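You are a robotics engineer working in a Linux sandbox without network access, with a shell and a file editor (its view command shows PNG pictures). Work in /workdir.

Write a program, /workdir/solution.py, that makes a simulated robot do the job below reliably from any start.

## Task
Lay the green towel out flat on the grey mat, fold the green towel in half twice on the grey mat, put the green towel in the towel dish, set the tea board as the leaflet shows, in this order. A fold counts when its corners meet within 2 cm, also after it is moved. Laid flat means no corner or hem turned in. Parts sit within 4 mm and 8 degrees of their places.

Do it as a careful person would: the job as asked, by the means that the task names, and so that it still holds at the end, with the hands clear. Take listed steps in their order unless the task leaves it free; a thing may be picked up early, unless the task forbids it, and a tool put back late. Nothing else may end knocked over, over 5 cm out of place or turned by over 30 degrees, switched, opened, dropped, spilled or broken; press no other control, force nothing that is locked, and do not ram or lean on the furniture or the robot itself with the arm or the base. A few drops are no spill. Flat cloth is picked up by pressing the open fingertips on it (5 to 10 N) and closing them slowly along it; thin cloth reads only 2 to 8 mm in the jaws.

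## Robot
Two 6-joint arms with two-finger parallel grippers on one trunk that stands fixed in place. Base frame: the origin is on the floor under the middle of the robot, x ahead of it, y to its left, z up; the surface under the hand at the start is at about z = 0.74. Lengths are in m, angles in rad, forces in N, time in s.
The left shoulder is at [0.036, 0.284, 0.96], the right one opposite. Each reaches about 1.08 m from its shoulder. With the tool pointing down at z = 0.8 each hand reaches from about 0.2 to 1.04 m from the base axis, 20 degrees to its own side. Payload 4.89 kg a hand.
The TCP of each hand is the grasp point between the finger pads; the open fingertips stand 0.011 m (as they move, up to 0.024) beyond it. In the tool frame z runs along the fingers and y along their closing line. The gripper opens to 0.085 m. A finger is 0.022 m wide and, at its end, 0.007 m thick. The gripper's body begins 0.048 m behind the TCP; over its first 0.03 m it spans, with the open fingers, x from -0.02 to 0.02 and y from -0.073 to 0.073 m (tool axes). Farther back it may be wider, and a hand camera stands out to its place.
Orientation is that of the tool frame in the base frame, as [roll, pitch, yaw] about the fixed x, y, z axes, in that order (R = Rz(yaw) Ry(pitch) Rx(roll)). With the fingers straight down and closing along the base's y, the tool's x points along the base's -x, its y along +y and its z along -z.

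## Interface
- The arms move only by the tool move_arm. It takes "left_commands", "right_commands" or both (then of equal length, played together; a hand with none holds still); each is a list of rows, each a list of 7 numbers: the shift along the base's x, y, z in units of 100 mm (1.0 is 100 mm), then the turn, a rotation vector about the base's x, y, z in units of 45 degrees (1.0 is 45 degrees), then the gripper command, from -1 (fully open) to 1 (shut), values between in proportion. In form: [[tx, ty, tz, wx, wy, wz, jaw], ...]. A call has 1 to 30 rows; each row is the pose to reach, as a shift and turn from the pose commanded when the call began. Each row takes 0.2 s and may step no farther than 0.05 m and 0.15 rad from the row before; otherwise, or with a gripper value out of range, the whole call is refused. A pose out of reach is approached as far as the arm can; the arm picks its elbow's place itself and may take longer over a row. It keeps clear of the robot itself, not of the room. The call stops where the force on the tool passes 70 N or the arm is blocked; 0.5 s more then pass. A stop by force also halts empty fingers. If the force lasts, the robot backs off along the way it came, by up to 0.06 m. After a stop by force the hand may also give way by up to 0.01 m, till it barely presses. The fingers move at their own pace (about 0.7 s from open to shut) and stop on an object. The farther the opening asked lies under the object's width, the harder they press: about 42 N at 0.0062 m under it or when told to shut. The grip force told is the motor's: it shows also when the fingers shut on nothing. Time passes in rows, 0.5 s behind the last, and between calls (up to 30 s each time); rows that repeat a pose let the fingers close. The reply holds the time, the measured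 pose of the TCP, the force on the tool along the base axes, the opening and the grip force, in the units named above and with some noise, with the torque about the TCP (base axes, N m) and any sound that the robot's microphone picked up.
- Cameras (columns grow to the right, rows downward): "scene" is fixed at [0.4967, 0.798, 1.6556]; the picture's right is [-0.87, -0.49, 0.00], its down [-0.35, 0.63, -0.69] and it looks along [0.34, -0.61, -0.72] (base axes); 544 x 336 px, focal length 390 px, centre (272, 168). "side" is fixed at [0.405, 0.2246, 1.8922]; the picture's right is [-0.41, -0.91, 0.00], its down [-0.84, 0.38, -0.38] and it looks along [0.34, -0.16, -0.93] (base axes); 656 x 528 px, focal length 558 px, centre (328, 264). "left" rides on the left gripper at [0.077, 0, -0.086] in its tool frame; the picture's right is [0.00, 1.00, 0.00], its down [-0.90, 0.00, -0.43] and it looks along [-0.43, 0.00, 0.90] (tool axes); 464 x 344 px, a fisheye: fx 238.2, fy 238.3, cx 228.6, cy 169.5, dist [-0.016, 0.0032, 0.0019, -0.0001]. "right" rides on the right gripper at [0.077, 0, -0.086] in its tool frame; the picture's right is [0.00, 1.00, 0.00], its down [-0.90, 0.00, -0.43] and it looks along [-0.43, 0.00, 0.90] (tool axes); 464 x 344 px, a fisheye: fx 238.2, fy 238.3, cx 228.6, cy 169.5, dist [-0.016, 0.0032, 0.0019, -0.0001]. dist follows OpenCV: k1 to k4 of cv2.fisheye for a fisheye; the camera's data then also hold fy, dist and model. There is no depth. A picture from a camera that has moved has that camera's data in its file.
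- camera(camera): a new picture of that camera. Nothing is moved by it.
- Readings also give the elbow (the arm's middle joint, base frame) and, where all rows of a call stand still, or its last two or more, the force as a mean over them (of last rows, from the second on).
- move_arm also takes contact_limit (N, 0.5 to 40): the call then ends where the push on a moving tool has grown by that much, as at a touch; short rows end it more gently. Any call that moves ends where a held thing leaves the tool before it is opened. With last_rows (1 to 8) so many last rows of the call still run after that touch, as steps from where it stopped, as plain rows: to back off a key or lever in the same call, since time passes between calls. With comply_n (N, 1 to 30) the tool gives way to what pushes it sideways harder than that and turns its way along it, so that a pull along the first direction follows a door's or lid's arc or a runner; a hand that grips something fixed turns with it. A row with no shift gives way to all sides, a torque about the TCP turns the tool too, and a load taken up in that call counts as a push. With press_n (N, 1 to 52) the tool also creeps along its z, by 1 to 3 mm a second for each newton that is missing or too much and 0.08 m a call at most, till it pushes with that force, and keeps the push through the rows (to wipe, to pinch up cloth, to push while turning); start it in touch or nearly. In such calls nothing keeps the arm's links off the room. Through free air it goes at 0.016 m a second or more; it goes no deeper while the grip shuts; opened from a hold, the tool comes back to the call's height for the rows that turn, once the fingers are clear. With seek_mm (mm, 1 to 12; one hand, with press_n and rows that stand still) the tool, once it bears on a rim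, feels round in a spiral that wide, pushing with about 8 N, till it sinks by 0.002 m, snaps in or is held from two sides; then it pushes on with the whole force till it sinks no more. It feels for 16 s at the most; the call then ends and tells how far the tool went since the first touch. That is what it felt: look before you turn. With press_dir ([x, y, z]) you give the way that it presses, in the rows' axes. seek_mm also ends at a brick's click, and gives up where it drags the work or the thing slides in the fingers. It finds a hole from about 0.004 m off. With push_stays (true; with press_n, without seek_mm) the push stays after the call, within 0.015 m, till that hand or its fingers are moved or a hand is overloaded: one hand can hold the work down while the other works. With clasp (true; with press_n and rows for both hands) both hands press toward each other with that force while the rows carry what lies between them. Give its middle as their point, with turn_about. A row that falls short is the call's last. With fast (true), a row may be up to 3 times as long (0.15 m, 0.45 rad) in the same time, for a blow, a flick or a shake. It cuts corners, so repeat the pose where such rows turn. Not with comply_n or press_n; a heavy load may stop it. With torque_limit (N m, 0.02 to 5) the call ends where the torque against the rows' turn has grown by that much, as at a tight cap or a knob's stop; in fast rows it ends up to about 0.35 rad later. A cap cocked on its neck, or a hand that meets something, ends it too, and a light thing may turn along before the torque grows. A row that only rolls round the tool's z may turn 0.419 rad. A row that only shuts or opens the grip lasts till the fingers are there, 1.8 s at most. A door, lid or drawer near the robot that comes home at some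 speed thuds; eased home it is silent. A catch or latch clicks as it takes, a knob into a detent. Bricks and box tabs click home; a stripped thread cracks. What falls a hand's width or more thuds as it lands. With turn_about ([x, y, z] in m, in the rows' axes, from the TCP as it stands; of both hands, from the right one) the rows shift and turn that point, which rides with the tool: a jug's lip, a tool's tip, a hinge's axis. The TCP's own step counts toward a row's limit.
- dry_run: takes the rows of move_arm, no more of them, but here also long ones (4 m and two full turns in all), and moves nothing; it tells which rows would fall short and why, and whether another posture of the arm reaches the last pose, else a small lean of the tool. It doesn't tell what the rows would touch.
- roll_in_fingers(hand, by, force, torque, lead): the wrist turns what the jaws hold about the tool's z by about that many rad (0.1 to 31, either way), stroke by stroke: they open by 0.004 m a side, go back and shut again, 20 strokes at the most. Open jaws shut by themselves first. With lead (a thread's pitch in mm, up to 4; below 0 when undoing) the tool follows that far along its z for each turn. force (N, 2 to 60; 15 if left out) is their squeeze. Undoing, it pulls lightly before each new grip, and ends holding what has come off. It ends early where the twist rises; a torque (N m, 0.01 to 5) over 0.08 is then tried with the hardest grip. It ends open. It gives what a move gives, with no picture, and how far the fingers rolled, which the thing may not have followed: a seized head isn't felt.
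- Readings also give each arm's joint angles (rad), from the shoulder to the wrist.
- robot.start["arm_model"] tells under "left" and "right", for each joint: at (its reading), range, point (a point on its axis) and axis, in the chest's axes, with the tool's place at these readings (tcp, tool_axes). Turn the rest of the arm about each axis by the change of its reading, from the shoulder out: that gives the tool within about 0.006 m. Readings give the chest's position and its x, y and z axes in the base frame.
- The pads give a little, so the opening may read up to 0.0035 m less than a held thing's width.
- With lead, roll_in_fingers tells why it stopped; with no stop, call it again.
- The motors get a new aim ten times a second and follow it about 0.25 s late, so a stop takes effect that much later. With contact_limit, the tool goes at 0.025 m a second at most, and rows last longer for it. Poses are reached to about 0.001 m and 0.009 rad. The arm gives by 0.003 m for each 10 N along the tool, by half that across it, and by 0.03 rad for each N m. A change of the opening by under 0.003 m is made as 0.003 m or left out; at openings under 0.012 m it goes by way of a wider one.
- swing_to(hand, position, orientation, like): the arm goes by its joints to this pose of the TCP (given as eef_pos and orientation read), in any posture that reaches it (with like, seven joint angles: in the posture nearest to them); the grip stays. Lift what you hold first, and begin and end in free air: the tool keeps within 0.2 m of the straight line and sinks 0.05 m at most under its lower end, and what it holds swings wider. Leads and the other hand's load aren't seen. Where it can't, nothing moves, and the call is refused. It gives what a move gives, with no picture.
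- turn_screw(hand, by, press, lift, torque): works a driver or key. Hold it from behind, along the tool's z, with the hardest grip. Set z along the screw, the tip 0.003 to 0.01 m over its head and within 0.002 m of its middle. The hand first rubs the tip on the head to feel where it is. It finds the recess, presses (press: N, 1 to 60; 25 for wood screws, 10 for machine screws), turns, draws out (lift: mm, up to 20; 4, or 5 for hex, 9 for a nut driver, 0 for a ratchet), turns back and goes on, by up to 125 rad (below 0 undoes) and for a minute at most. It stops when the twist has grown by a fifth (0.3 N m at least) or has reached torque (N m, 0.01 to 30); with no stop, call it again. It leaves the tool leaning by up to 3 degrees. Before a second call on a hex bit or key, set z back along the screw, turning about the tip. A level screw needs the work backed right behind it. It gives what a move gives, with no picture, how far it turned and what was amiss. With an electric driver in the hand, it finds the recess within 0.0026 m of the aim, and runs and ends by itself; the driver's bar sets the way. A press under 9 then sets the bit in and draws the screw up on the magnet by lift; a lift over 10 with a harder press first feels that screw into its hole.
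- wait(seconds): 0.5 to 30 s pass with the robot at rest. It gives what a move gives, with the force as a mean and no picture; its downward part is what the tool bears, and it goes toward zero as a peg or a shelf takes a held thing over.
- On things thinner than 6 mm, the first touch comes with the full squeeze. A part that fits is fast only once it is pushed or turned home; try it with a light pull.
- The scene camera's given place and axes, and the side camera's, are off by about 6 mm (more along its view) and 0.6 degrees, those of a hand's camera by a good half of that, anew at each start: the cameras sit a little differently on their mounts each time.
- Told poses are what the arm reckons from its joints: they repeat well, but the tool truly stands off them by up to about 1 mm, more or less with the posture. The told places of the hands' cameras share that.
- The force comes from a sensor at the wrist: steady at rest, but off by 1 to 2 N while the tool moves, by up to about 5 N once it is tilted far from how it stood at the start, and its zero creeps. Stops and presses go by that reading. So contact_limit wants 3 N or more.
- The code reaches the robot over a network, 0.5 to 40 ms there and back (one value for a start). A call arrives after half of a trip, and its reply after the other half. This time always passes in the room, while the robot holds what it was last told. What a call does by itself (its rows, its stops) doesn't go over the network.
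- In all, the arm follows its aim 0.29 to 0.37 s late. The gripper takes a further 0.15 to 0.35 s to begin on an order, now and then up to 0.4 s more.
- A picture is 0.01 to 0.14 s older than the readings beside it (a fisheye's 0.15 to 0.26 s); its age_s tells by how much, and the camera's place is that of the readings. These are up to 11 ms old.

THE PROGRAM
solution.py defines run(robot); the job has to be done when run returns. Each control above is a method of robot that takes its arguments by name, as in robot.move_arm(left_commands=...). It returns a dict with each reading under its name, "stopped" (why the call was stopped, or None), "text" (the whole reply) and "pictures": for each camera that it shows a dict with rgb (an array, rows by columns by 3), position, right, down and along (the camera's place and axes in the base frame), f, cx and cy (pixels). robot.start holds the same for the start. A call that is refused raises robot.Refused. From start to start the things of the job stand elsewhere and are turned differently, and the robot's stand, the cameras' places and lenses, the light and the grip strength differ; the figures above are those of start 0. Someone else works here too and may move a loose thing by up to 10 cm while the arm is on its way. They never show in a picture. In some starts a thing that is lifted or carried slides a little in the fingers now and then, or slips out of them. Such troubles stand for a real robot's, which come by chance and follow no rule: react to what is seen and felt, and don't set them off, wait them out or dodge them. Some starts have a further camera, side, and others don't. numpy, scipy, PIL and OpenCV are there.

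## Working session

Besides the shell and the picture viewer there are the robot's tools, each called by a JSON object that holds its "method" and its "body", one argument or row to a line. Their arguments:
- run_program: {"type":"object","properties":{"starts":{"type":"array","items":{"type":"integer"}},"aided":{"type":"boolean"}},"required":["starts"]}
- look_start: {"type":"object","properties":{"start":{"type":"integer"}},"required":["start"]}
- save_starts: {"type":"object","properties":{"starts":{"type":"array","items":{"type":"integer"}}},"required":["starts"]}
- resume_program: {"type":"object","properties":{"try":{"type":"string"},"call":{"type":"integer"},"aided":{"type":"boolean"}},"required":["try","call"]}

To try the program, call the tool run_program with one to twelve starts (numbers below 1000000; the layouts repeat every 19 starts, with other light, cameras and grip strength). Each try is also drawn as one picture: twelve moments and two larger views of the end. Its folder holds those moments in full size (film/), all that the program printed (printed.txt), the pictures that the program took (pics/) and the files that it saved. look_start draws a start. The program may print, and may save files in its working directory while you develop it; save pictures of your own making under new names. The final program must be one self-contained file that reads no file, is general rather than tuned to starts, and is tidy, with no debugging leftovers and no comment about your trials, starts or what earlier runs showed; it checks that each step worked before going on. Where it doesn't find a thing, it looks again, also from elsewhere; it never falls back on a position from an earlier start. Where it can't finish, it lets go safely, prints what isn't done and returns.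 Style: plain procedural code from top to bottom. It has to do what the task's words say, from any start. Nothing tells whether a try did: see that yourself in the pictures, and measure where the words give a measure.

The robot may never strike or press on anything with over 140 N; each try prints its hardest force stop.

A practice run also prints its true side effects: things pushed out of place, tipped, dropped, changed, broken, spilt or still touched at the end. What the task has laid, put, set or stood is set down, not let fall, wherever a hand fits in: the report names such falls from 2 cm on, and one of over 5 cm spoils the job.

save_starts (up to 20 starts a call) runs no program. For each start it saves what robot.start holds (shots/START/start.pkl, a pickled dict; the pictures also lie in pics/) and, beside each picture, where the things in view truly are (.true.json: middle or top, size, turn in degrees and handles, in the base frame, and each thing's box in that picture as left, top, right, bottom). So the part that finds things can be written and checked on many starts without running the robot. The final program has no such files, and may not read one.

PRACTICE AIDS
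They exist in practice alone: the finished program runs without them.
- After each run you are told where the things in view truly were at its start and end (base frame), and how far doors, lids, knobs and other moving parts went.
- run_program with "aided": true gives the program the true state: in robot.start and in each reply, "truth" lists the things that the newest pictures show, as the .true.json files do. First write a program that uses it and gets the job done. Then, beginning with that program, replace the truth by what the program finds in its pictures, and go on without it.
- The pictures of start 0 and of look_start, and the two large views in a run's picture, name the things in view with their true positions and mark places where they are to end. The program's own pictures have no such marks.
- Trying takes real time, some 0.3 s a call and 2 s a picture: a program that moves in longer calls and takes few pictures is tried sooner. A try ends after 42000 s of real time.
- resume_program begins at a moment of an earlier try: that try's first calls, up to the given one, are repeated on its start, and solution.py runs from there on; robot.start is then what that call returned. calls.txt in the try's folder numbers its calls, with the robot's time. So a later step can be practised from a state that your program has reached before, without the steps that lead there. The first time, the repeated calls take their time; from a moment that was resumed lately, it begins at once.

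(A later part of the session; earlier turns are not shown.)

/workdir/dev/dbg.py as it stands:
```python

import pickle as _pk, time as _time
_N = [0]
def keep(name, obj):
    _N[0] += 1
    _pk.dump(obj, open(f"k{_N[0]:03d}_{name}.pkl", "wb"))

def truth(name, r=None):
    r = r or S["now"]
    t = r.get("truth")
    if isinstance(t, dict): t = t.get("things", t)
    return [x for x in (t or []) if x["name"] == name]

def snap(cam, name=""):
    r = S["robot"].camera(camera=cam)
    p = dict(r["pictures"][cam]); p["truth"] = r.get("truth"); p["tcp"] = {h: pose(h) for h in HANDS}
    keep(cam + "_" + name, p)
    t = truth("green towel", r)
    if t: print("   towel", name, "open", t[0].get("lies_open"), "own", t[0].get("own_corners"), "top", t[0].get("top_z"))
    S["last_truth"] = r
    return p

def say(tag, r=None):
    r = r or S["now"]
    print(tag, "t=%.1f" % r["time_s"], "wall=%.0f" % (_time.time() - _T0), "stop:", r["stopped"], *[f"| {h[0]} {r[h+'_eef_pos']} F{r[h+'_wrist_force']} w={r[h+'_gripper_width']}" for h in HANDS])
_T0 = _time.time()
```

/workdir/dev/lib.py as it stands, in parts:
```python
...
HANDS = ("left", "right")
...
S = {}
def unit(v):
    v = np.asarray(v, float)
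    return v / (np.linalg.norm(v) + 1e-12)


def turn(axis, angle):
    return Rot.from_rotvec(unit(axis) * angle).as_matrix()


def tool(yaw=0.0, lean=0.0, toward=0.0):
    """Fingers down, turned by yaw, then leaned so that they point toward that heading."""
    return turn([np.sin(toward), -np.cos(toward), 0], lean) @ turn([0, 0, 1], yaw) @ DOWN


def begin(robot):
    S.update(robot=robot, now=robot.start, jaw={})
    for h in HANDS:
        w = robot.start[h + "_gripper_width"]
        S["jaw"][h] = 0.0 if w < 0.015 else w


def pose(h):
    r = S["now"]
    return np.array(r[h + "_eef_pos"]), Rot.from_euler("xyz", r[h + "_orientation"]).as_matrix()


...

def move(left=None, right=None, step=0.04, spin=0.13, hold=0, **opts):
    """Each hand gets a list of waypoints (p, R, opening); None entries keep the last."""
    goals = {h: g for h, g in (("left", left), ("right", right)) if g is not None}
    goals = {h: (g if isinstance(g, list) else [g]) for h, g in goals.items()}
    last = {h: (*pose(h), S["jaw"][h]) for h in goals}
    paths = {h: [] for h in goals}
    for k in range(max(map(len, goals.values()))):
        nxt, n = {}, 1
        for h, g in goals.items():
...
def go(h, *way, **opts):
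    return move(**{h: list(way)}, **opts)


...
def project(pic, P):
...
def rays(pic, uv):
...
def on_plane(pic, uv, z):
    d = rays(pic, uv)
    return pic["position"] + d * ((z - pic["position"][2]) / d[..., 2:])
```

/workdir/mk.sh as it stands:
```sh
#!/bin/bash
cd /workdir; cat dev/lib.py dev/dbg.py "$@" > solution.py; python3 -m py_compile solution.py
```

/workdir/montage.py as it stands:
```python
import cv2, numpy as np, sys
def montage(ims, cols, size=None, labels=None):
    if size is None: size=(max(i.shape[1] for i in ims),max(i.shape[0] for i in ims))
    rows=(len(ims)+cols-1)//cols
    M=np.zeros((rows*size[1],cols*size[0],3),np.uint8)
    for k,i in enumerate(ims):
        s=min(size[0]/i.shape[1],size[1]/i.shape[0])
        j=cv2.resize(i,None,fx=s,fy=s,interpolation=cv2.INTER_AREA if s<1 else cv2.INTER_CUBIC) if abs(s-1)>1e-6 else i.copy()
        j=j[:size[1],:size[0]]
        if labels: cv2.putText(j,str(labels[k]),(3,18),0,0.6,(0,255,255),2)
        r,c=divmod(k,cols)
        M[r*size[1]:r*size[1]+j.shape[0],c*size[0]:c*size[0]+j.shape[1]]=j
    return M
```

View /workdir/v/a.png

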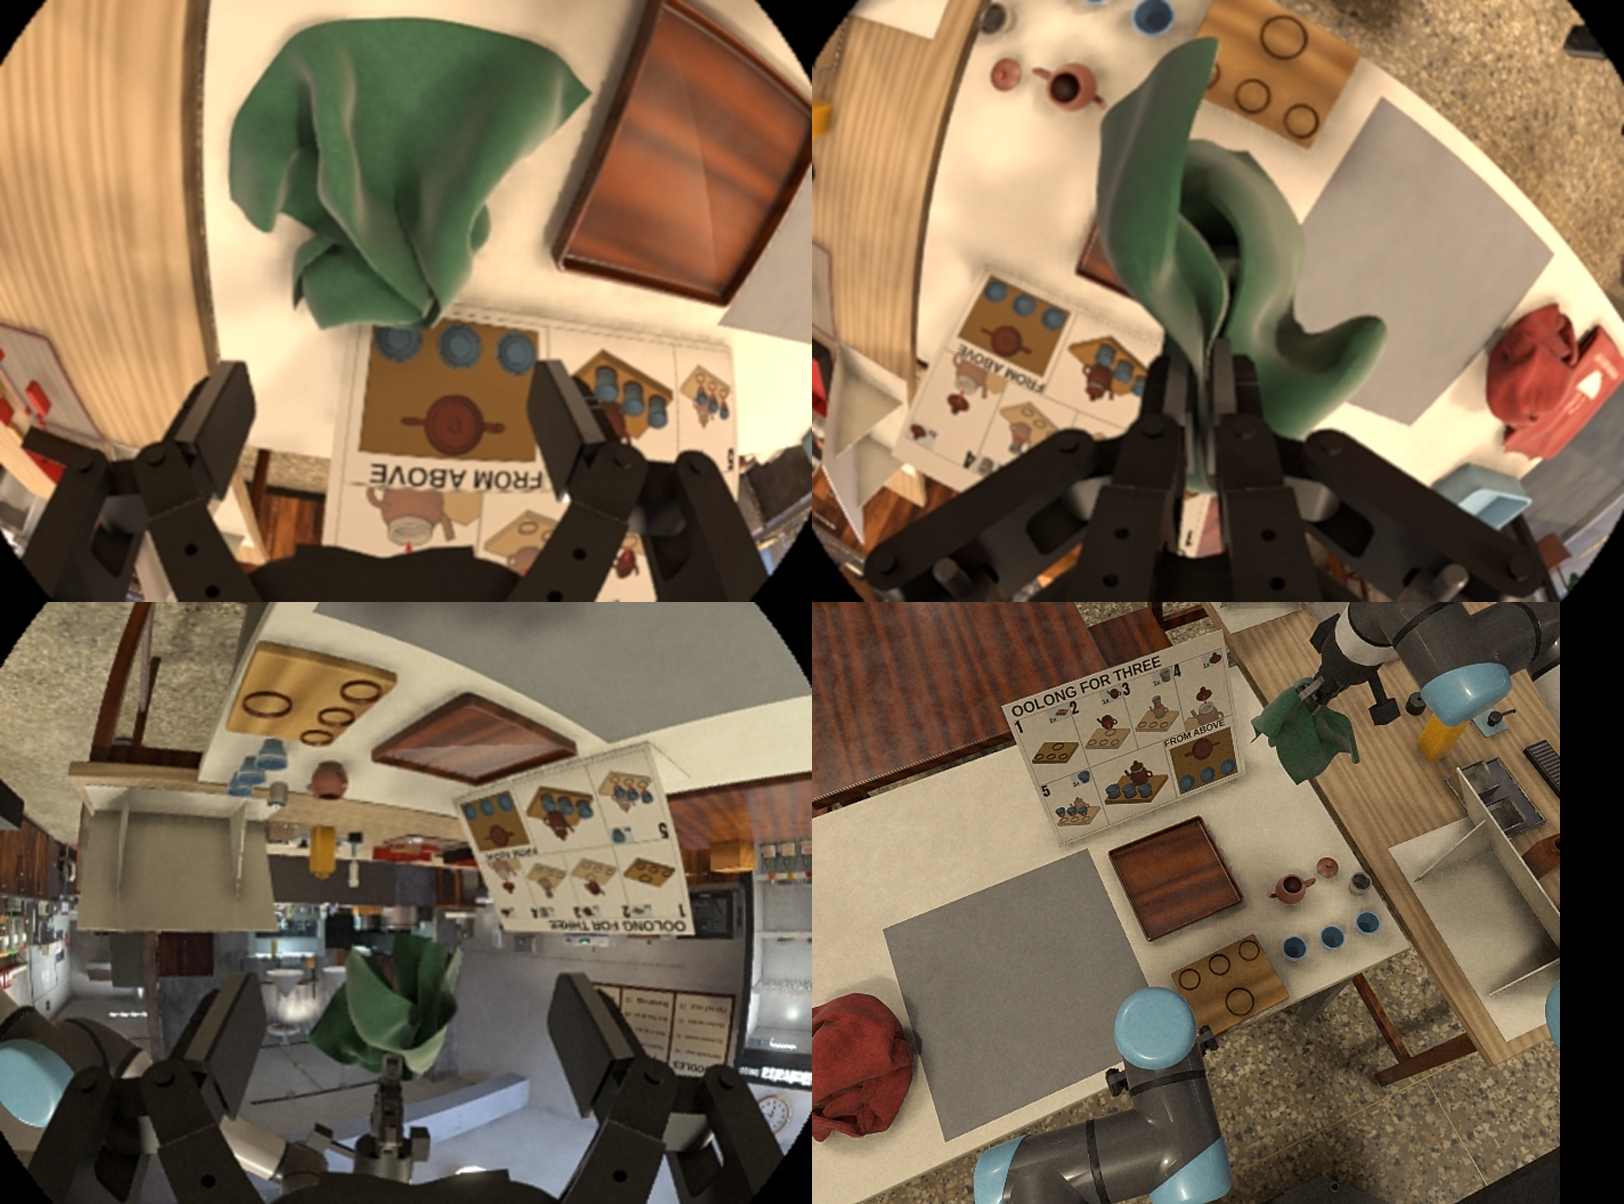

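```bash
cd /workdir; cat >> dev/lib.py <<'E'


def links(h, p, R):
    """Elbow, forearm end and wrist centre for a tool pose, the reach to spare and the last joint's turn."""
    model = S["robot"].start["arm_model"][h]
    base = np.array(model["point"][0]) + S["robot"].start["chest position"]
    side = 1.0 if h == "right" else -1.0
    wrist = p - 0.242 * R[:, 2]
    d = wrist - base
    a = np.arctan2(d[1], d[0]) - side * np.arcsin(min(1.0, 0.134 / np.hypot(d[0], d[1])))
    out, across = np.array([np.cos(a), np.sin(a), 0]), np.array([-np.sin(a), np.cos(a), 0])
    u = unit(np.cross(R[:, 2], across))
    end = wrist - 0.1 * u - side * 0.134 * across
    r, z = (end - base) @ out, (end - base)[2]
    far = np.hypot(r, z)
    rise = np.arctan2(z, r) + np.arccos(np.clip((far ** 2 + 0.425 ** 2 - 0.392 ** 2) / (0.85 * far), -1, 1))
    elbow = base + 0.425 * (np.cos(rise) * out + [0, 0, np.sin(rise)])
    return dict(elbow=elbow, end=end, wrist=wrist, across=side * across, spare=0.817 - far,
                roll=np.arctan2(-R[:, 1] @ -u * -1, -R[:, 0] @ u), skew=abs(R[:, 2] @ across))
E
cat > dev/off.py <<'E'
import sys, pickle, glob, json
sys.path.insert(0,'/workdir'); sys.path.insert(0,'/workdir/dev')
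from lib import *
from montage import montage
class FR: pass
def load_start(i):
    r=FR(); r.start=pickle.load(open(f'/workdir/shots/{i}/start.pkl','rb')); begin(r); return r.start
def tri(obs):
    A=np.zeros((3,3)); b=np.zeros(3)
    for pic,uv in obs:
        d=rays(pic,uv); M=np.eye(3)-np.outer(d,d); A+=M; b+=M@pic['position']
    return np.linalg.solve(A,b)
def L(f): return pickle.load(open(f,'rb'))
def bgr(p): return np.ascontiguousarray(p['rgb'][...,::-1])
def T(p,name): return [t for t in (p.get('truth') or []) if t['name']==name]
E
python3 -c "
exec(open('dev/off.py').read())
s=load_start(0)
for h in HANDS: print(links(h,*pose(h)), s[h+'_elbow'], s[h+'_joint angles'])
print(links('right',np.array([0.9587,-0.2005,0.7633]),Rot.from_euler('xyz',[-3.14,0.239,-2.948]).as_matrix()))
l=L('runs/002_start0/k006_left_hang.pkl'); sd=L('runs/002_start0/k003_side_lifted.pkl'); sc=L('runs/002_start0/k007_scene_hang.pkl')
# top edge corners of neighbour leaflet: intersect rays with z=1.005
for uv in ([79/1.75,(927-602)/1.75],[276/1.75,(931-602)/1.75]): print('l',on_plane(l,uv,1.005), l['position'])
for y in (-0.40,-0.42,-0.44,-0.46): print(y,project(l,[[0.36,y,1.005],[0.78,y,1.005]])*1.75+[0,602], project(sd,[0.78,y,1.005])*602/528+[812,602])
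print('own leaflet', on_plane(s['pictures']['side'],[[150+55/3.2,10+260/3.2],[150+672/3.2,10+47/3.2]],1.005), on_plane(s['pictures']['side'],[[150+220/3.2,10+655/3.2]],0.74))
print('table corner',on_plane(s['pictures']['side'],[[150+1184/3.2,10+950/3.2],[150+720/3.2,10+150/3.2]],0.74))
"

```

```text
{'elbow': array([0.08176722, 0.41616006, 1.38453505]), 'end': array([0.44832138, 0.35089678, 1.26188614]), 'wrist': array([0.52328423, 0.20144265, 1.26169947]), 'across': array([-0.17528872, -0.98451707, -0.        ]), 'spare': np.float64(0.32052408612024896), 'roll': np.float64(0.17460609040157232), 'skew': np.float64(0.0009310829695903738)} [0.0811, 0.409, 1.384] [0.176, 0.052, 0.0, 1.838, 1.888, 1.571, 0.175]
{'elbow': array([ 0.17537736, -0.43148513,  1.36903431]), 'end': array([ 0.55089714, -0.46893081,  1.2629838 ]), 'wrist': array([ 0.66369977, -0.34551458,  1.26299969]), 'across': array([0.09922483, 0.99506504, 0.        ]), 'spare': np.float64(0.23828028950834979), 'roll': np.float64(0.09998115331525463), 'skew': np.float64(0.0015846993021115508)} [0.1762, -0.4251, 1.3691] [-0.099, 0.278, 0.0, 1.567, 1.845, 1.573, -0.099]
{'elbow': array([ 0.45356073, -0.38528081,  1.1172207 ]), 'end': array([ 0.81738105, -0.35316894,  0.97485637]), 'wrist': array([ 0.90240717, -0.21114334,  0.9984209 ]), 'across': array([-0.08792119,  0.99612743,  0.        ]), 'spare': np.float64(0.056732099162415395), 'roll': np.float64(0.10257470567509427), 'skew': np.float64(0.023358620995859454)}
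l [ 0.36950036 -0.30252011  1.005     ] [0.5196 0.4142 0.9697]
l [ 0.68788962 -0.18888041  1.005     ] [0.5196 0.4142 0.9697]
-0.4 [[ 84.23748806 924.4047607 ]
 [291.49657669 924.68082385]] [1437.71342513  768.47552058]
-0.42 [[ 86.08162959 923.96367603]
 [288.59975519 924.29094381]] [1448.00789605  764.24149115]
-0.44 [[ 87.84288121 923.54309225]
 [285.82720867 923.916477  ]] [1458.24171509  760.03240732]
-0.46 [[ 89.52664817 923.14162706]
 [283.1713533  923.55656472]] [1468.4154167  755.8480493]
own leaflet [[ 1.19659084  0.21245879  1.005     ]
 [ 1.19449714 -0.20582604  1.005     ]] [[1.04744516 0.21078499 0.74      ]]
table corner [[ 0.56916562 -0.30495985  0.74      ]
 [ 1.31457034 -0.32255029  0.74      ]]
```

```bash
cd /workdir; python3 -c "
exec(open('dev/off.py').read())
ims=[]
for i,c in ((11,'scene'),(4,'side'),(10,'scene'),(9,'scene')):
    s=load_start(i); p=s['pictures'][c]; im=cv2.resize(bgr(p),None,fx=1.5,fy=1.5,interpolation=cv2.INTER_CUBIC)
    dy={9:0.05}.get(i,0)
    for y,z,col in ((-0.395,1.005,(0,0,255)),(-0.48,1.005,(255,0,0)),(-0.35,0.74,(0,255,0)),(-0.5435,0.74,(0,255,255))):
        q=(project(p,[[0.36,y+dy,z],[0.78,y+dy,z]])*1.5).astype(int); cv2.line(im,tuple(q[0]),tuple(q[1]),col,1)
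    ims.append(im)
cv2.imwrite('v/a.png',montage(ims,2,size=(700,450)))
"

```

```text
(no output)
```

View /workdir/v/a.png

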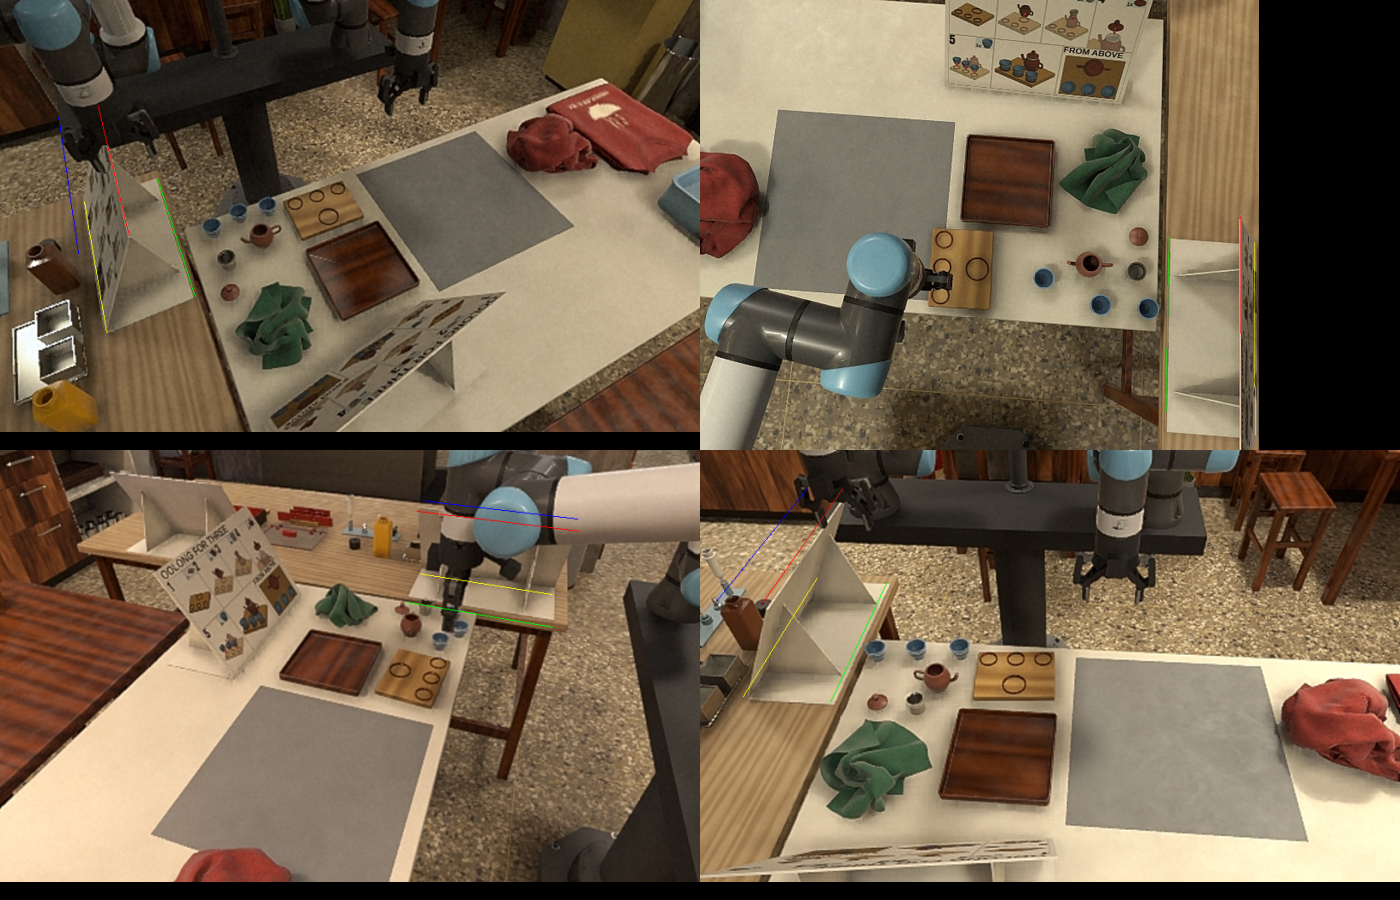

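```bash
cd /workdir
cat > dev/e2.py <<'E'

def towel_truth():
    for cam in ("scene", "side", "left", "right"):
        t = truth("green towel", S["robot"].camera(camera=cam))
        if t: return t[0]

def V(*a): return np.array(a, float)
def heading(h, p):
    return np.arctan2(p[1] - (0.42 if h == "left" else -0.42), p[0] - 0.06)
def point(head, lean, roll=0.0):
    return tool(head, lean, head) @ turn([0, 0, 1], roll)

def run(robot):
    begin(robot)
    c = np.array(truth("green towel")[0]["centre"])
    my = truth("grey mat")[0]["top"][1]
    R = tool(-0.3, 0.45, -0.7)
    z = R[:, 2]
    g = V(c[0], c[1], 0.765)
    p, _ = pose("right")
    print(links("right", g, R))
    move(right=[(V(p[0], p[1], max(p[2], 1.1)),), (V(0.8, c[1], 1.05), R, 0.06), (g - 0.06 * z, R)],
         left=[(V(0.5, my + 0.05, 1.12), point(-0.7, 0.8))], step=0.048)
    go("right", (g + 0.01 * z,), contact_limit=5); say("touch")
    go("right", (None, None, 0.0)); say("shut")
    p, _ = pose("right")
    G = V(0.74, my - 0.22, 1.30)
    RG = point(heading("right", G), 1.35)
    go("right", (p + [-0.03, 0.02, 0.25],), (V(0.8, my - 0.45, 1.2), point(0.3, 0.9)), (G, RG), step=0.048, hold=3); say("carried")
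    for k, (hd, dz) in enumerate(((-0.2, -0.22), (-0.9, -0.22))):
        Rl = point(hd, 1.15)
        go("left", (G + [0, 0, dz] - 0.22 * V(np.cos(hd), np.sin(hd), 0), Rl), step=0.048, hold=1)
        snap("left", "hang%d" % k)
    own = np.array(towel_truth()["own_corners"])
    T = own[np.argmin(own[:, 2])]
    up = 1.10 - T[2]
    T = T + [0, 0, up]
    Rl = point(-0.7, 2.0)
    t = T + [0, 0, 0.012] + 0.0 * Rl[:, 2]
    print("T", T, links("left", t, Rl))
    move(left=[(t - 0.09 * Rl[:, 2], Rl, 0.07)], right=[(pose("right")[0] + [0, 0, up],)], hold=3); say("near")
    snap("left", "near")
    own = np.array(truth("green towel", S["last_truth"])[0]["own_corners"])
    T = own[np.argmin(own[:, 2])]
    t = T + [0, 0, 0.008]
    go("left", (t,), step=0.025); snap("left", "at")
    go("left", (None, None, 0.0)); say("corner"); snap("left", "shut")
    H = V(0.72, my - 0.13, 1.24)
    d = np.linalg.norm(pose("right")[0] - pose("left")[0])
    move(left=[(H, point(-0.7, 1.2))], right=[(H + 0.7 * d * V(0.3, -0.95, 0), point(0.5, 1.2))]); say("level")
    snap("scene", "level")
    go("right", (None, None, 0.085)); 
    hd = heading("right", H)
    eye = H + [0, 0, -0.27] - 0.27 * V(np.cos(hd), np.sin(hd), 0)
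    pr = pose("right")[0]
    move(right=[(pr - 0.08 * pose("right")[1][:, 2],), (eye, point(hd, 1.1))], left=[(H, point(-0.7, 0.9)), (H, tool(-1.6))], hold=3); say("hang")
    for k in range(6):
        snap("right", "spin%d" % k)
        if k < 5: go("left", (H, tool(-1.6 + 0.6 * (k + 1))), spin=0.2, hold=2)
    say("spun")
E
sed -i 's/^def move(left=None, right=None, step=0.04, spin=0.13/def move(left=None, right=None, step=0.04, spin=0.14/' dev/lib.py
sed -i 's/, spin=0.2, hold=2/, hold=2/' dev/e2.py; ./mk.sh dev/e2.py
```

```text
(no output)
```

{"method": "run_program", "body": {
  "starts": [2,7,8],
  "aided": true
}}

```text
start 2: the program ran to its end; ended at 46 s after 30 calls; force stops 0; side effects: tea cloth is still touched; picture: runs/003_start2/film.png
truly, at the start (base frame, m): green towel middle [0.919, -0.218, 0.76], its own corners [[0.963, -0.148, 0.741], [0.989, -0.276, 0.741], [0.889, -0.207, 0.781], [0.885, -0.114, 0.741]], 26% lying open; grey mat top [0.81, 0.37, 0.741], turned -90.0 degrees; towel dish top [0.885, 0.027, 0.744], turned -90.0 degrees; tea board middle [0.671, 0.03, 0.75], turned -100.0 degrees; clay teapot middle [0.712, -0.158, 0.766], turned -95.0 degrees; tea strainer middle [0.71, -0.261, 0.759], turned -91.0 degrees; teapot lid middle [0.784, -0.267, 0.756], turned -69.0 degrees; tasting cup middle [0.636, -0.12, 0.757], turned -82.0 degrees; tasting cup middle [0.63, -0.193, 0.757], turned 175.0 degrees; tasting cup middle [0.616, -0.28, 0.757], turned -101.0 degrees; leaflet middle [0.57, -0.447, 0.873], turned 0.0 degrees; brown sugar jar middle [0.605, -0.605, 0.807], turned 0.0 degrees
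truly, at the end (base frame, m): green towel middle [0.724, 0.266, 1.028], its own corners [[0.669, 0.231, 0.82], [0.712, 0.336, 0.965], [0.72, 0.236, 1.243], [0.709, 0.334, 0.975]], 11% lying open; grey mat top [0.81, 0.37, 0.741], turned -90.0 degrees; towel dish top [0.885, 0.027, 0.744], turned -90.0 degrees; tea board middle [0.671, 0.03, 0.75], turned -100.0 degrees; clay teapot middle [0.712, -0.158, 0.766], turned -95.0 degrees; tea strainer middle [0.71, -0.261, 0.759], turned -91.0 degrees; teapot lid middle [0.784, -0.267, 0.756], turned -69.0 degrees; tasting cup middle [0.636, -0.12, 0.757], turned -82.0 degrees; tasting cup middle [0.63, -0.193, 0.757], turned 175.0 degrees; tasting cup middle [0.616, -0.28, 0.757], turned -101.0 degrees; towel dish middle [0.885, 0.027, 0.75], turned -90.0 degrees
en 0.18 own [[0.801, 0.181, 1.211], [0.851, 0.242, 1.204], [0.784, 0.111, 1.139], [0.746, 0.206, 1.2]] top 1.329
T [0.785 0.111 1.1  ] {'elbow': array([0.40428578, 0.39958848, 1.20834587]), 'end': array([0.67412001, 0.38359094, 0.92444876]), 'wrist': array([0.61669649, 0.25276009, 1.01129247]), 'across': array([-0.05918264, -0.99824717, -0.        ]), 'spare': np.float64(0.2007752863390616), 'roll': np.float64(0.30092145445100804), 'skew': np.float64(0.5435990084793797)}
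near t=23.6 wall=78 stop: None | l [0.7219, 0.1635, 1.074] F[-2.8, 4.0, -0.1] w=0.0692 | r [0.7397, 0.1501, 1.2577] F[0.3, 2.9, -1.3] w=0.0036
   towel near open 0.18 own [[0.801, 0.181, 1.171], [0.851, 0.242, 1.164], [0.785, 0.11, 1.1], [0.746, 0.206, 1.161]] top 1.29
   towel at open 0.18 own [[0.801, 0.18, 1.171], [0.851, 0.242, 1.164], [0.785, 0.11, 1.1], [0.746, 0.205, 1.161]] top 1.29
corner t=27.5 wall=93 stop: None | l [0.7849, 0.1094, 1.1084] F[-2.9, 3.7, -0.2] w=0.0012 | r [0.7397, 0.1498, 1.2577] F[0.1, 3.1, -1.3] w=0.0036
   towel shut open 0.18 own [[0.801, 0.18, 1.171], [0.85, 0.238, 1.161], [0.784, 0.11, 1.102], [0.746, 0.205, 1.161]] top 1.29
level t=29.4 wall=103 stop: None | l [0.7203, 0.2398, 1.2385] F[-1.4, -1.5, -3.3] w=0.0012 | r [0.7537, 0.1333, 1.2409] F[-0.9, 5.9, 0.3] w=0.0036
   towel level open 0.13 own [[0.767, 0.188, 1.164], [0.811, 0.084, 1.059], [0.716, 0.243, 1.234], [0.704, 0.199, 1.223]] top 1.269
hang t=35.0 wall=121 stop: None | l [0.7205, 0.2399, 1.2403] F[-0.2, 0.0, -0.3] w=0.0012 | r [0.5288, 0.0493, 0.9699] F[0.4, 2.5, -0.6] w=0.0852
   towel spin0 open 0.11 own [[0.793, 0.203, 0.826], [0.688, 0.152, 0.962], [0.721, 0.245, 1.243], [0.696, 0.147, 0.981]] top 1.254
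   towel spin1 open 0.11 own [[0.765, 0.279, 0.823], [0.778, 0.159, 0.964], [0.718, 0.244, 1.242], [0.786, 0.163, 0.979]] top 1.253
   towel spin2 open 0.11 own [[0.729, 0.295, 0.822], [0.815, 0.219, 0.965], [0.716, 0.242, 1.243], [0.818, 0.228, 0.979]] top 1.254
   towel spin3 open 0.11 own [[0.695, 0.288, 0.821], [0.806, 0.279, 0.965], [0.715, 0.239, 1.242], [0.804, 0.286, 0.977]] top 1.253
   towel spin4 open 0.11 own [[0.673, 0.265, 0.821], [0.768, 0.324, 0.966], [0.717, 0.238, 1.243], [0.764, 0.327, 0.977]] top 1.254
   towel spin5 open 0.11 own [[0.669, 0.23, 0.82], [0.711, 0.336, 0.966], [0.72, 0.236, 1.243], [0.708, 0.334, 0.976]] top 1.254
spun t=45.6 wall=154 stop: None | l [0.7202, 0.2398, 1.2401] F[0.0, 0.1, -0.4] w=0.0012 | r [0.5288, 0.0493, 0.9699] F[0.2, 2.5, -0.7] w=0.0852

start 7: the program ran to its end; ended at 46 s after 30 calls; force stops 0; side effects: tea cloth is still touched; picture: runs/003_start7/film.png
truly, at the start (base frame, m): green towel middle [0.939, -0.115, 0.761], its own corners [[0.97, -0.043, 0.741], [1.022, -0.169, 0.741], [0.902, -0.136, 0.789], [0.889, -0.007, 0.741]], 31% lying open; grey mat top [0.81, 0.47, 0.741], turned -90.0 degrees; towel dish top [0.885, 0.127, 0.744], turned -90.0 degrees; tea board middle [0.656, 0.155, 0.75], turned -98.0 degrees; clay teapot middle [0.738, -0.051, 0.766], turned -70.0 degrees; tea strainer middle [0.709, -0.165, 0.759], turned -95.0 degrees; teapot lid middle [0.771, -0.174, 0.756], turned -93.0 degrees; tasting cup middle [0.645, 0.01, 0.757], turned -102.0 degrees; tasting cup middle [0.617, -0.105, 0.757], turned 25.0 degrees; tasting cup middle [0.64, -0.188, 0.757], turned 108.0 degrees; leaflet middle [0.57, -0.347, 0.873], turned 0.0 degrees; brown sugar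 jar middle [0.605, -0.505, 0.807], turned 0.0 degrees; towel dish middle [0.885, 0.127, 0.75], turned -90.0 degrees; syrup stand middle [0.77, -0.55, 0.764], turned 0.0 degrees
truly, at the end (base frame, m): green towel middle [0.726, 0.374, 1.042], its own corners [[0.788, 0.411, 0.873], [0.631, 0.334, 0.987], [0.719, 0.334, 1.238], [0.813, 0.347, 0.969]], 11% lying open; grey mat top [0.81, 0.47, 0.741], turned -90.0 degrees; towel dish top [0.885, 0.127, 0.744], turned -90.0 degrees; tea board middle [0.656, 0.155, 0.75], turned -98.0 degrees; clay teapot middle [0.738, -0.051, 0.766], turned -70.0 degrees; tea strainer middle [0.709, -0.165, 0.759], turned -95.0 degrees; teapot lid middle [0.771, -0.174, 0.756], turned -93.0 degrees; tasting cup middle [0.645, 0.01, 0.757], turned -102.0 degrees; tasting cup middle [0.617, -0.105, 0.757], turned 25.0 degrees; tasting cup middle [0.64, -0.188, 0.757], turned 108.0 degrees; towel dish middle [0.885, 0.127, 0.75], turned -90.0 degrees
ang1 open 0.13 own [[0.741, 0.264, 1.196], [0.8, 0.318, 1.083], [0.728, 0.272, 1.067], [0.711, 0.251, 1.177]] top 1.329
T [0.728 0.272 1.1  ] {'elbow': array([0.36115538, 0.49973217, 1.24892657]), 'end': array([0.58559219, 0.55926229, 0.93309705]), 'wrist': array([0.55969649, 0.41376009, 1.01129247]), 'across': array([ 0.25637699, -0.96657687, -0.        ]), 'spare': np.float64(0.27235671228107605), 'roll': np.float64(0.5356163354897497), 'skew': np.float64(0.7445089581050481)}
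near t=23.8 wall=94 stop: None | l [0.6275, 0.3847, 1.0777] F[0.0, 3.3, -2.1] w=0.0792 | r [0.7404, 0.2499, 1.3125] F[-4.4, 0.8, -4.1] w=0.004
   towel near open 0.13 own [[0.742, 0.263, 1.21], [0.801, 0.317, 1.096], [0.729, 0.272, 1.08], [0.712, 0.251, 1.19]] top 1.342
   towel at open 0.13 own [[0.742, 0.263, 1.21], [0.8, 0.318, 1.097], [0.728, 0.272, 1.08], [0.711, 0.251, 1.191]] top 1.342
corner t=27.8 wall=113 stop: None | l [0.7288, 0.2723, 1.0889] F[-0.3, 2.6, -2.3] w=0.0016 | r [0.7401, 0.2498, 1.3127] F[-4.7, 1.1, -4.1] w=0.004
   towel shut open 0.13 own [[0.741, 0.263, 1.21], [0.794, 0.321, 1.096], [0.731, 0.27, 1.082], [0.711, 0.251, 1.191]] top 1.343
level t=29.5 wall=123 stop: None | l [0.7193, 0.34, 1.2395] F[0.4, 2.0, -4.2] w=0.0016 | r [0.767, 0.1903, 1.2403] F[-3.5, 1.4, -3.5] w=0.004
   towel level open 0.19 own [[0.731, 0.263, 1.188], [0.728, 0.313, 1.124], [0.719, 0.34, 1.233], [0.699, 0.235, 1.155]] top 1.276
hang t=35.1 wall=142 stop: None | l [0.7208, 0.3404, 1.2401] F[0.5, 0.5, 0.0] w=0.0016 | r [0.5432, 0.1358, 0.9702] F[-3.6, 1.1, -2.5] w=0.0852
   towel spin0 open 0.11 own [[0.682, 0.284, 0.874], [0.833, 0.35, 1.0], [0.721, 0.347, 1.238], [0.639, 0.302, 0.969]] top 1.249
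   towel spin1 open 0.11 own [[0.728, 0.239, 0.878], [0.777, 0.407, 0.992], [0.716, 0.346, 1.238], [0.65, 0.274, 0.971]] top 1.248
   towel spin2 open 0.11 own [[0.787, 0.258, 0.877], [0.721, 0.423, 0.99], [0.713, 0.342, 1.238], [0.707, 0.243, 0.971]] top 1.248
   towel spin3 open 0.11 own [[0.817, 0.309, 0.876], [0.674, 0.411, 0.99], [0.714, 0.338, 1.238], [0.76, 0.253, 0.971]] top 1.248
   towel spin4 open 0.11 own [[0.818, 0.366, 0.874], [0.643, 0.378, 0.988], [0.716, 0.335, 1.238], [0.8, 0.294, 0.969]] top 1.248
   towel spin5 open 0.11 own [[0.787, 0.413, 0.873], [0.631, 0.332, 0.987], [0.719, 0.334, 1.238], [0.813, 0.347, 0.969]] top 1.248
spun t=45.6 wall=173 stop: None | l [0.7197, 0.3397, 1.2402] F[0.2, -0.1, 0.0] w=0.0016 | r [0.5431, 0.1359, 0.9702] F[-3.6, 1.3, -2.5] w=0.0852

start 8: the program ran to its end; ended at 42 s after 30 calls; force stops 0; side effects: tea cloth is still touched; picture: runs/003_start8/film.png
truly, at the start (base frame, m): green towel middle [0.936, -0.315, 0.76], its own corners [[0.973, -0.251, 0.741], [1.013, -0.382, 0.741], [0.925, -0.319, 0.785], [0.909, -0.203, 0.742]], 25% lying open; grey mat top [0.81, 0.27, 0.741], turned -90.0 degrees; towel dish top [0.885, -0.073, 0.744], turned -90.0 degrees; tea board middle [0.652, -0.04, 0.75], turned 97.0 degrees; clay teapot middle [0.702, -0.227, 0.766], turned -98.0 degrees; tea strainer middle [0.684, -0.373, 0.759], turned -75.0 degrees; teapot lid middle [0.789, -0.361, 0.756], turned -102.0 degrees; tasting cup middle [0.613, -0.198, 0.757], turned 180.0 degrees; tasting cup middle [0.611, -0.284, 0.757], turned 61.0 degrees; tasting cup middle [0.617, -0.379, 0.757], turned -81.0 degrees; leaflet middle [0.57, -0.547, 0.873], turned 0.0 degrees; brown sugar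 jar middle [0.605, -0.705, 0.807], turned 0.0 degrees; towel dish middle [0.885, -0.073, 0.75], turned -90.0 degrees; honey jar middle [0.935, -0.705, 0.807], turned 0.0 degrees; syrup stand middle [0.77, -0.75, 0.764], turned 0.0 degrees
truly, at the end (base frame, m): green towel middle [0.724, 0.162, 1.035], its own corners [[0.677, 0.109, 0.986], [0.719, 0.135, 1.236], [0.674, 0.1, 0.954], [0.735, 0.216, 0.833]], 15% lying open; grey mat top [0.81, 0.27, 0.741], turned -90.0 degrees; towel dish top [0.885, -0.073, 0.744], turned -90.0 degrees; tea board middle [0.652, -0.04, 0.75], turned 97.0 degrees; clay teapot middle [0.702, -0.227, 0.766], turned -98.0 degrees; tea strainer middle [0.684, -0.373, 0.759], turned -75.0 degrees; teapot lid middle [0.789, -0.361, 0.756], turned -102.0 degrees; tasting cup middle [0.613, -0.198, 0.757], turned 180.0 degrees; tasting cup middle [0.611, -0.284, 0.757], turned 61.0 degrees; tasting cup middle [0.617, -0.379, 0.757], turned -81.0 degrees; towel dish middle [0.885, -0.073, 0.75], turned -90.0 degrees
pen 0.15 own [[0.785, 0.06, 1.204], [0.839, 0.112, 1.163], [0.755, 0.058, 1.299], [0.714, 0.113, 1.219]] top 1.327
T [0.839 0.112 1.1  ] {'elbow': array([0.42617155, 0.40077967, 1.1748813 ]), 'end': array([0.72742241, 0.38496702, 0.92455774]), 'wrist': array([0.67069649, 0.25376009, 1.01129247]), 'across': array([-0.05241781, -0.99862524, -0.        ]), 'spare': np.float64(0.14771968785823286), 'roll': np.float64(0.3049390209919235), 'skew': np.float64(0.5485252081375951)}
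near t=21.3 wall=84 stop: None | l [0.7761, 0.1642, 1.074] F[-0.3, 2.5, -1.7] w=0.0692 | r [0.7407, 0.05, 1.2345] F[-2.9, 1.5, 1.0] w=0.0064
   towel near open 0.15 own [[0.783, 0.058, 1.142], [0.84, 0.112, 1.1], [0.755, 0.058, 1.236], [0.713, 0.112, 1.156]] top 1.264
   towel at open 0.15 own [[0.783, 0.059, 1.142], [0.839, 0.111, 1.1], [0.755, 0.058, 1.236], [0.713, 0.112, 1.156]] top 1.264
corner t=24.5 wall=105 stop: None | l [0.8398, 0.1121, 1.1081] F[-0.1, 2.9, -1.6] w=0.0012 | r [0.7405, 0.0501, 1.2346] F[-2.8, 1.6, 1.3] w=0.0064
   towel shut open 0.16 own [[0.783, 0.062, 1.141], [0.843, 0.108, 1.105], [0.755, 0.058, 1.236], [0.713, 0.113, 1.156]] top 1.264
level t=26.3 wall=116 stop: None | l [0.7197, 0.1399, 1.24] F[1.4, 0.4, -1.1] w=0.0012 | r [0.7567, 0.0259, 1.2394] F[-2.8, 1.9, 1.2] w=0.0064
   towel level open 0.16 own [[0.788, 0.046, 1.135], [0.72, 0.139, 1.234], [0.772, 0.032, 1.239], [0.731, 0.078, 1.155]] top 1.268
hang t=32.0 wall=136 stop: None | l [0.7197, 0.1398, 1.24] F[0.0, -0.4, 0.1] w=0.0012 | r [0.5139, -0.0347, 0.9701] F[-1.3, 1.2, 1.9] w=0.0852
   towel spin0 open 0.13 own [[0.738, 0.174, 0.987], [0.72, 0.145, 1.237], [0.717, 0.172, 0.956], [0.717, 0.076, 0.842]] top 1.26
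   towel spin1 open 0.13 own [[0.713, 0.188, 0.988], [0.718, 0.144, 1.236], [0.701, 0.175, 0.957], [0.765, 0.084, 0.841]] top 1.258
   towel spin2 open 0.13 own [[0.685, 0.173, 0.987], [0.715, 0.142, 1.237], [0.683, 0.154, 0.957], [0.791, 0.128, 0.841]] top 1.258
   towel spin3 open 0.13 own [[0.673, 0.142, 0.984], [0.715, 0.139, 1.237], [0.685, 0.128, 0.954], [0.782, 0.182, 0.84]] top 1.256
   towel spin4 open 0.15 own [[0.672, 0.136, 0.986], [0.716, 0.136, 1.237], [0.661, 0.134, 0.954], [0.772, 0.198, 0.834]] top 1.256
   towel spin5 open 0.15 own [[0.677, 0.109, 0.986], [0.719, 0.135, 1.236], [0.674, 0.1, 0.954], [0.735, 0.216, 0.833]] top 1.255
spun t=42.1 wall=170 stop: None | l [0.7198, 0.1403, 1.2395] F[0.0, -0.5, 0.2] w=0.0012 | r [0.514, -0.0347, 0.9701] F[-1.7, 1.7, 1.4] w=0.0852
```

```bash
cd /workdir; grep -h -i "leant\|hardest" runs/003*/printed.txt | head -3; python3 -c "
exec(open('dev/off.py').read())
ims=[]
for s in (2,7,8):
    for f in sorted(glob.glob(f'runs/003_start{s}/k*spin*.pkl')):
        p=L(f); im=bgr(p)
        for c in T(p,'green towel')[0]['own_corners']: cv2.circle(im,tuple(project(p,c).astype(int)),5,(0,0,255),1)
        ims.append(im[:,130:330])
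cv2.imwrite('v/a.png',montage(ims,6,size=(260,447)))
ims=[]
for s in (2,7,8):
    for f in sorted(glob.glob(f'runs/003_start{s}/k*left*.pkl')):
        p=L(f); im=bgr(p)
        for c in T(p,'green towel')[0]['own_corners']: cv2.circle(im,tuple(project(p,c).astype(int)),5,(0,0,255),1)
        ims.append(im[:,70:390])
cv2.imwrite('v/b.png',montage(ims,5))
"

```

```text
(no output)
```

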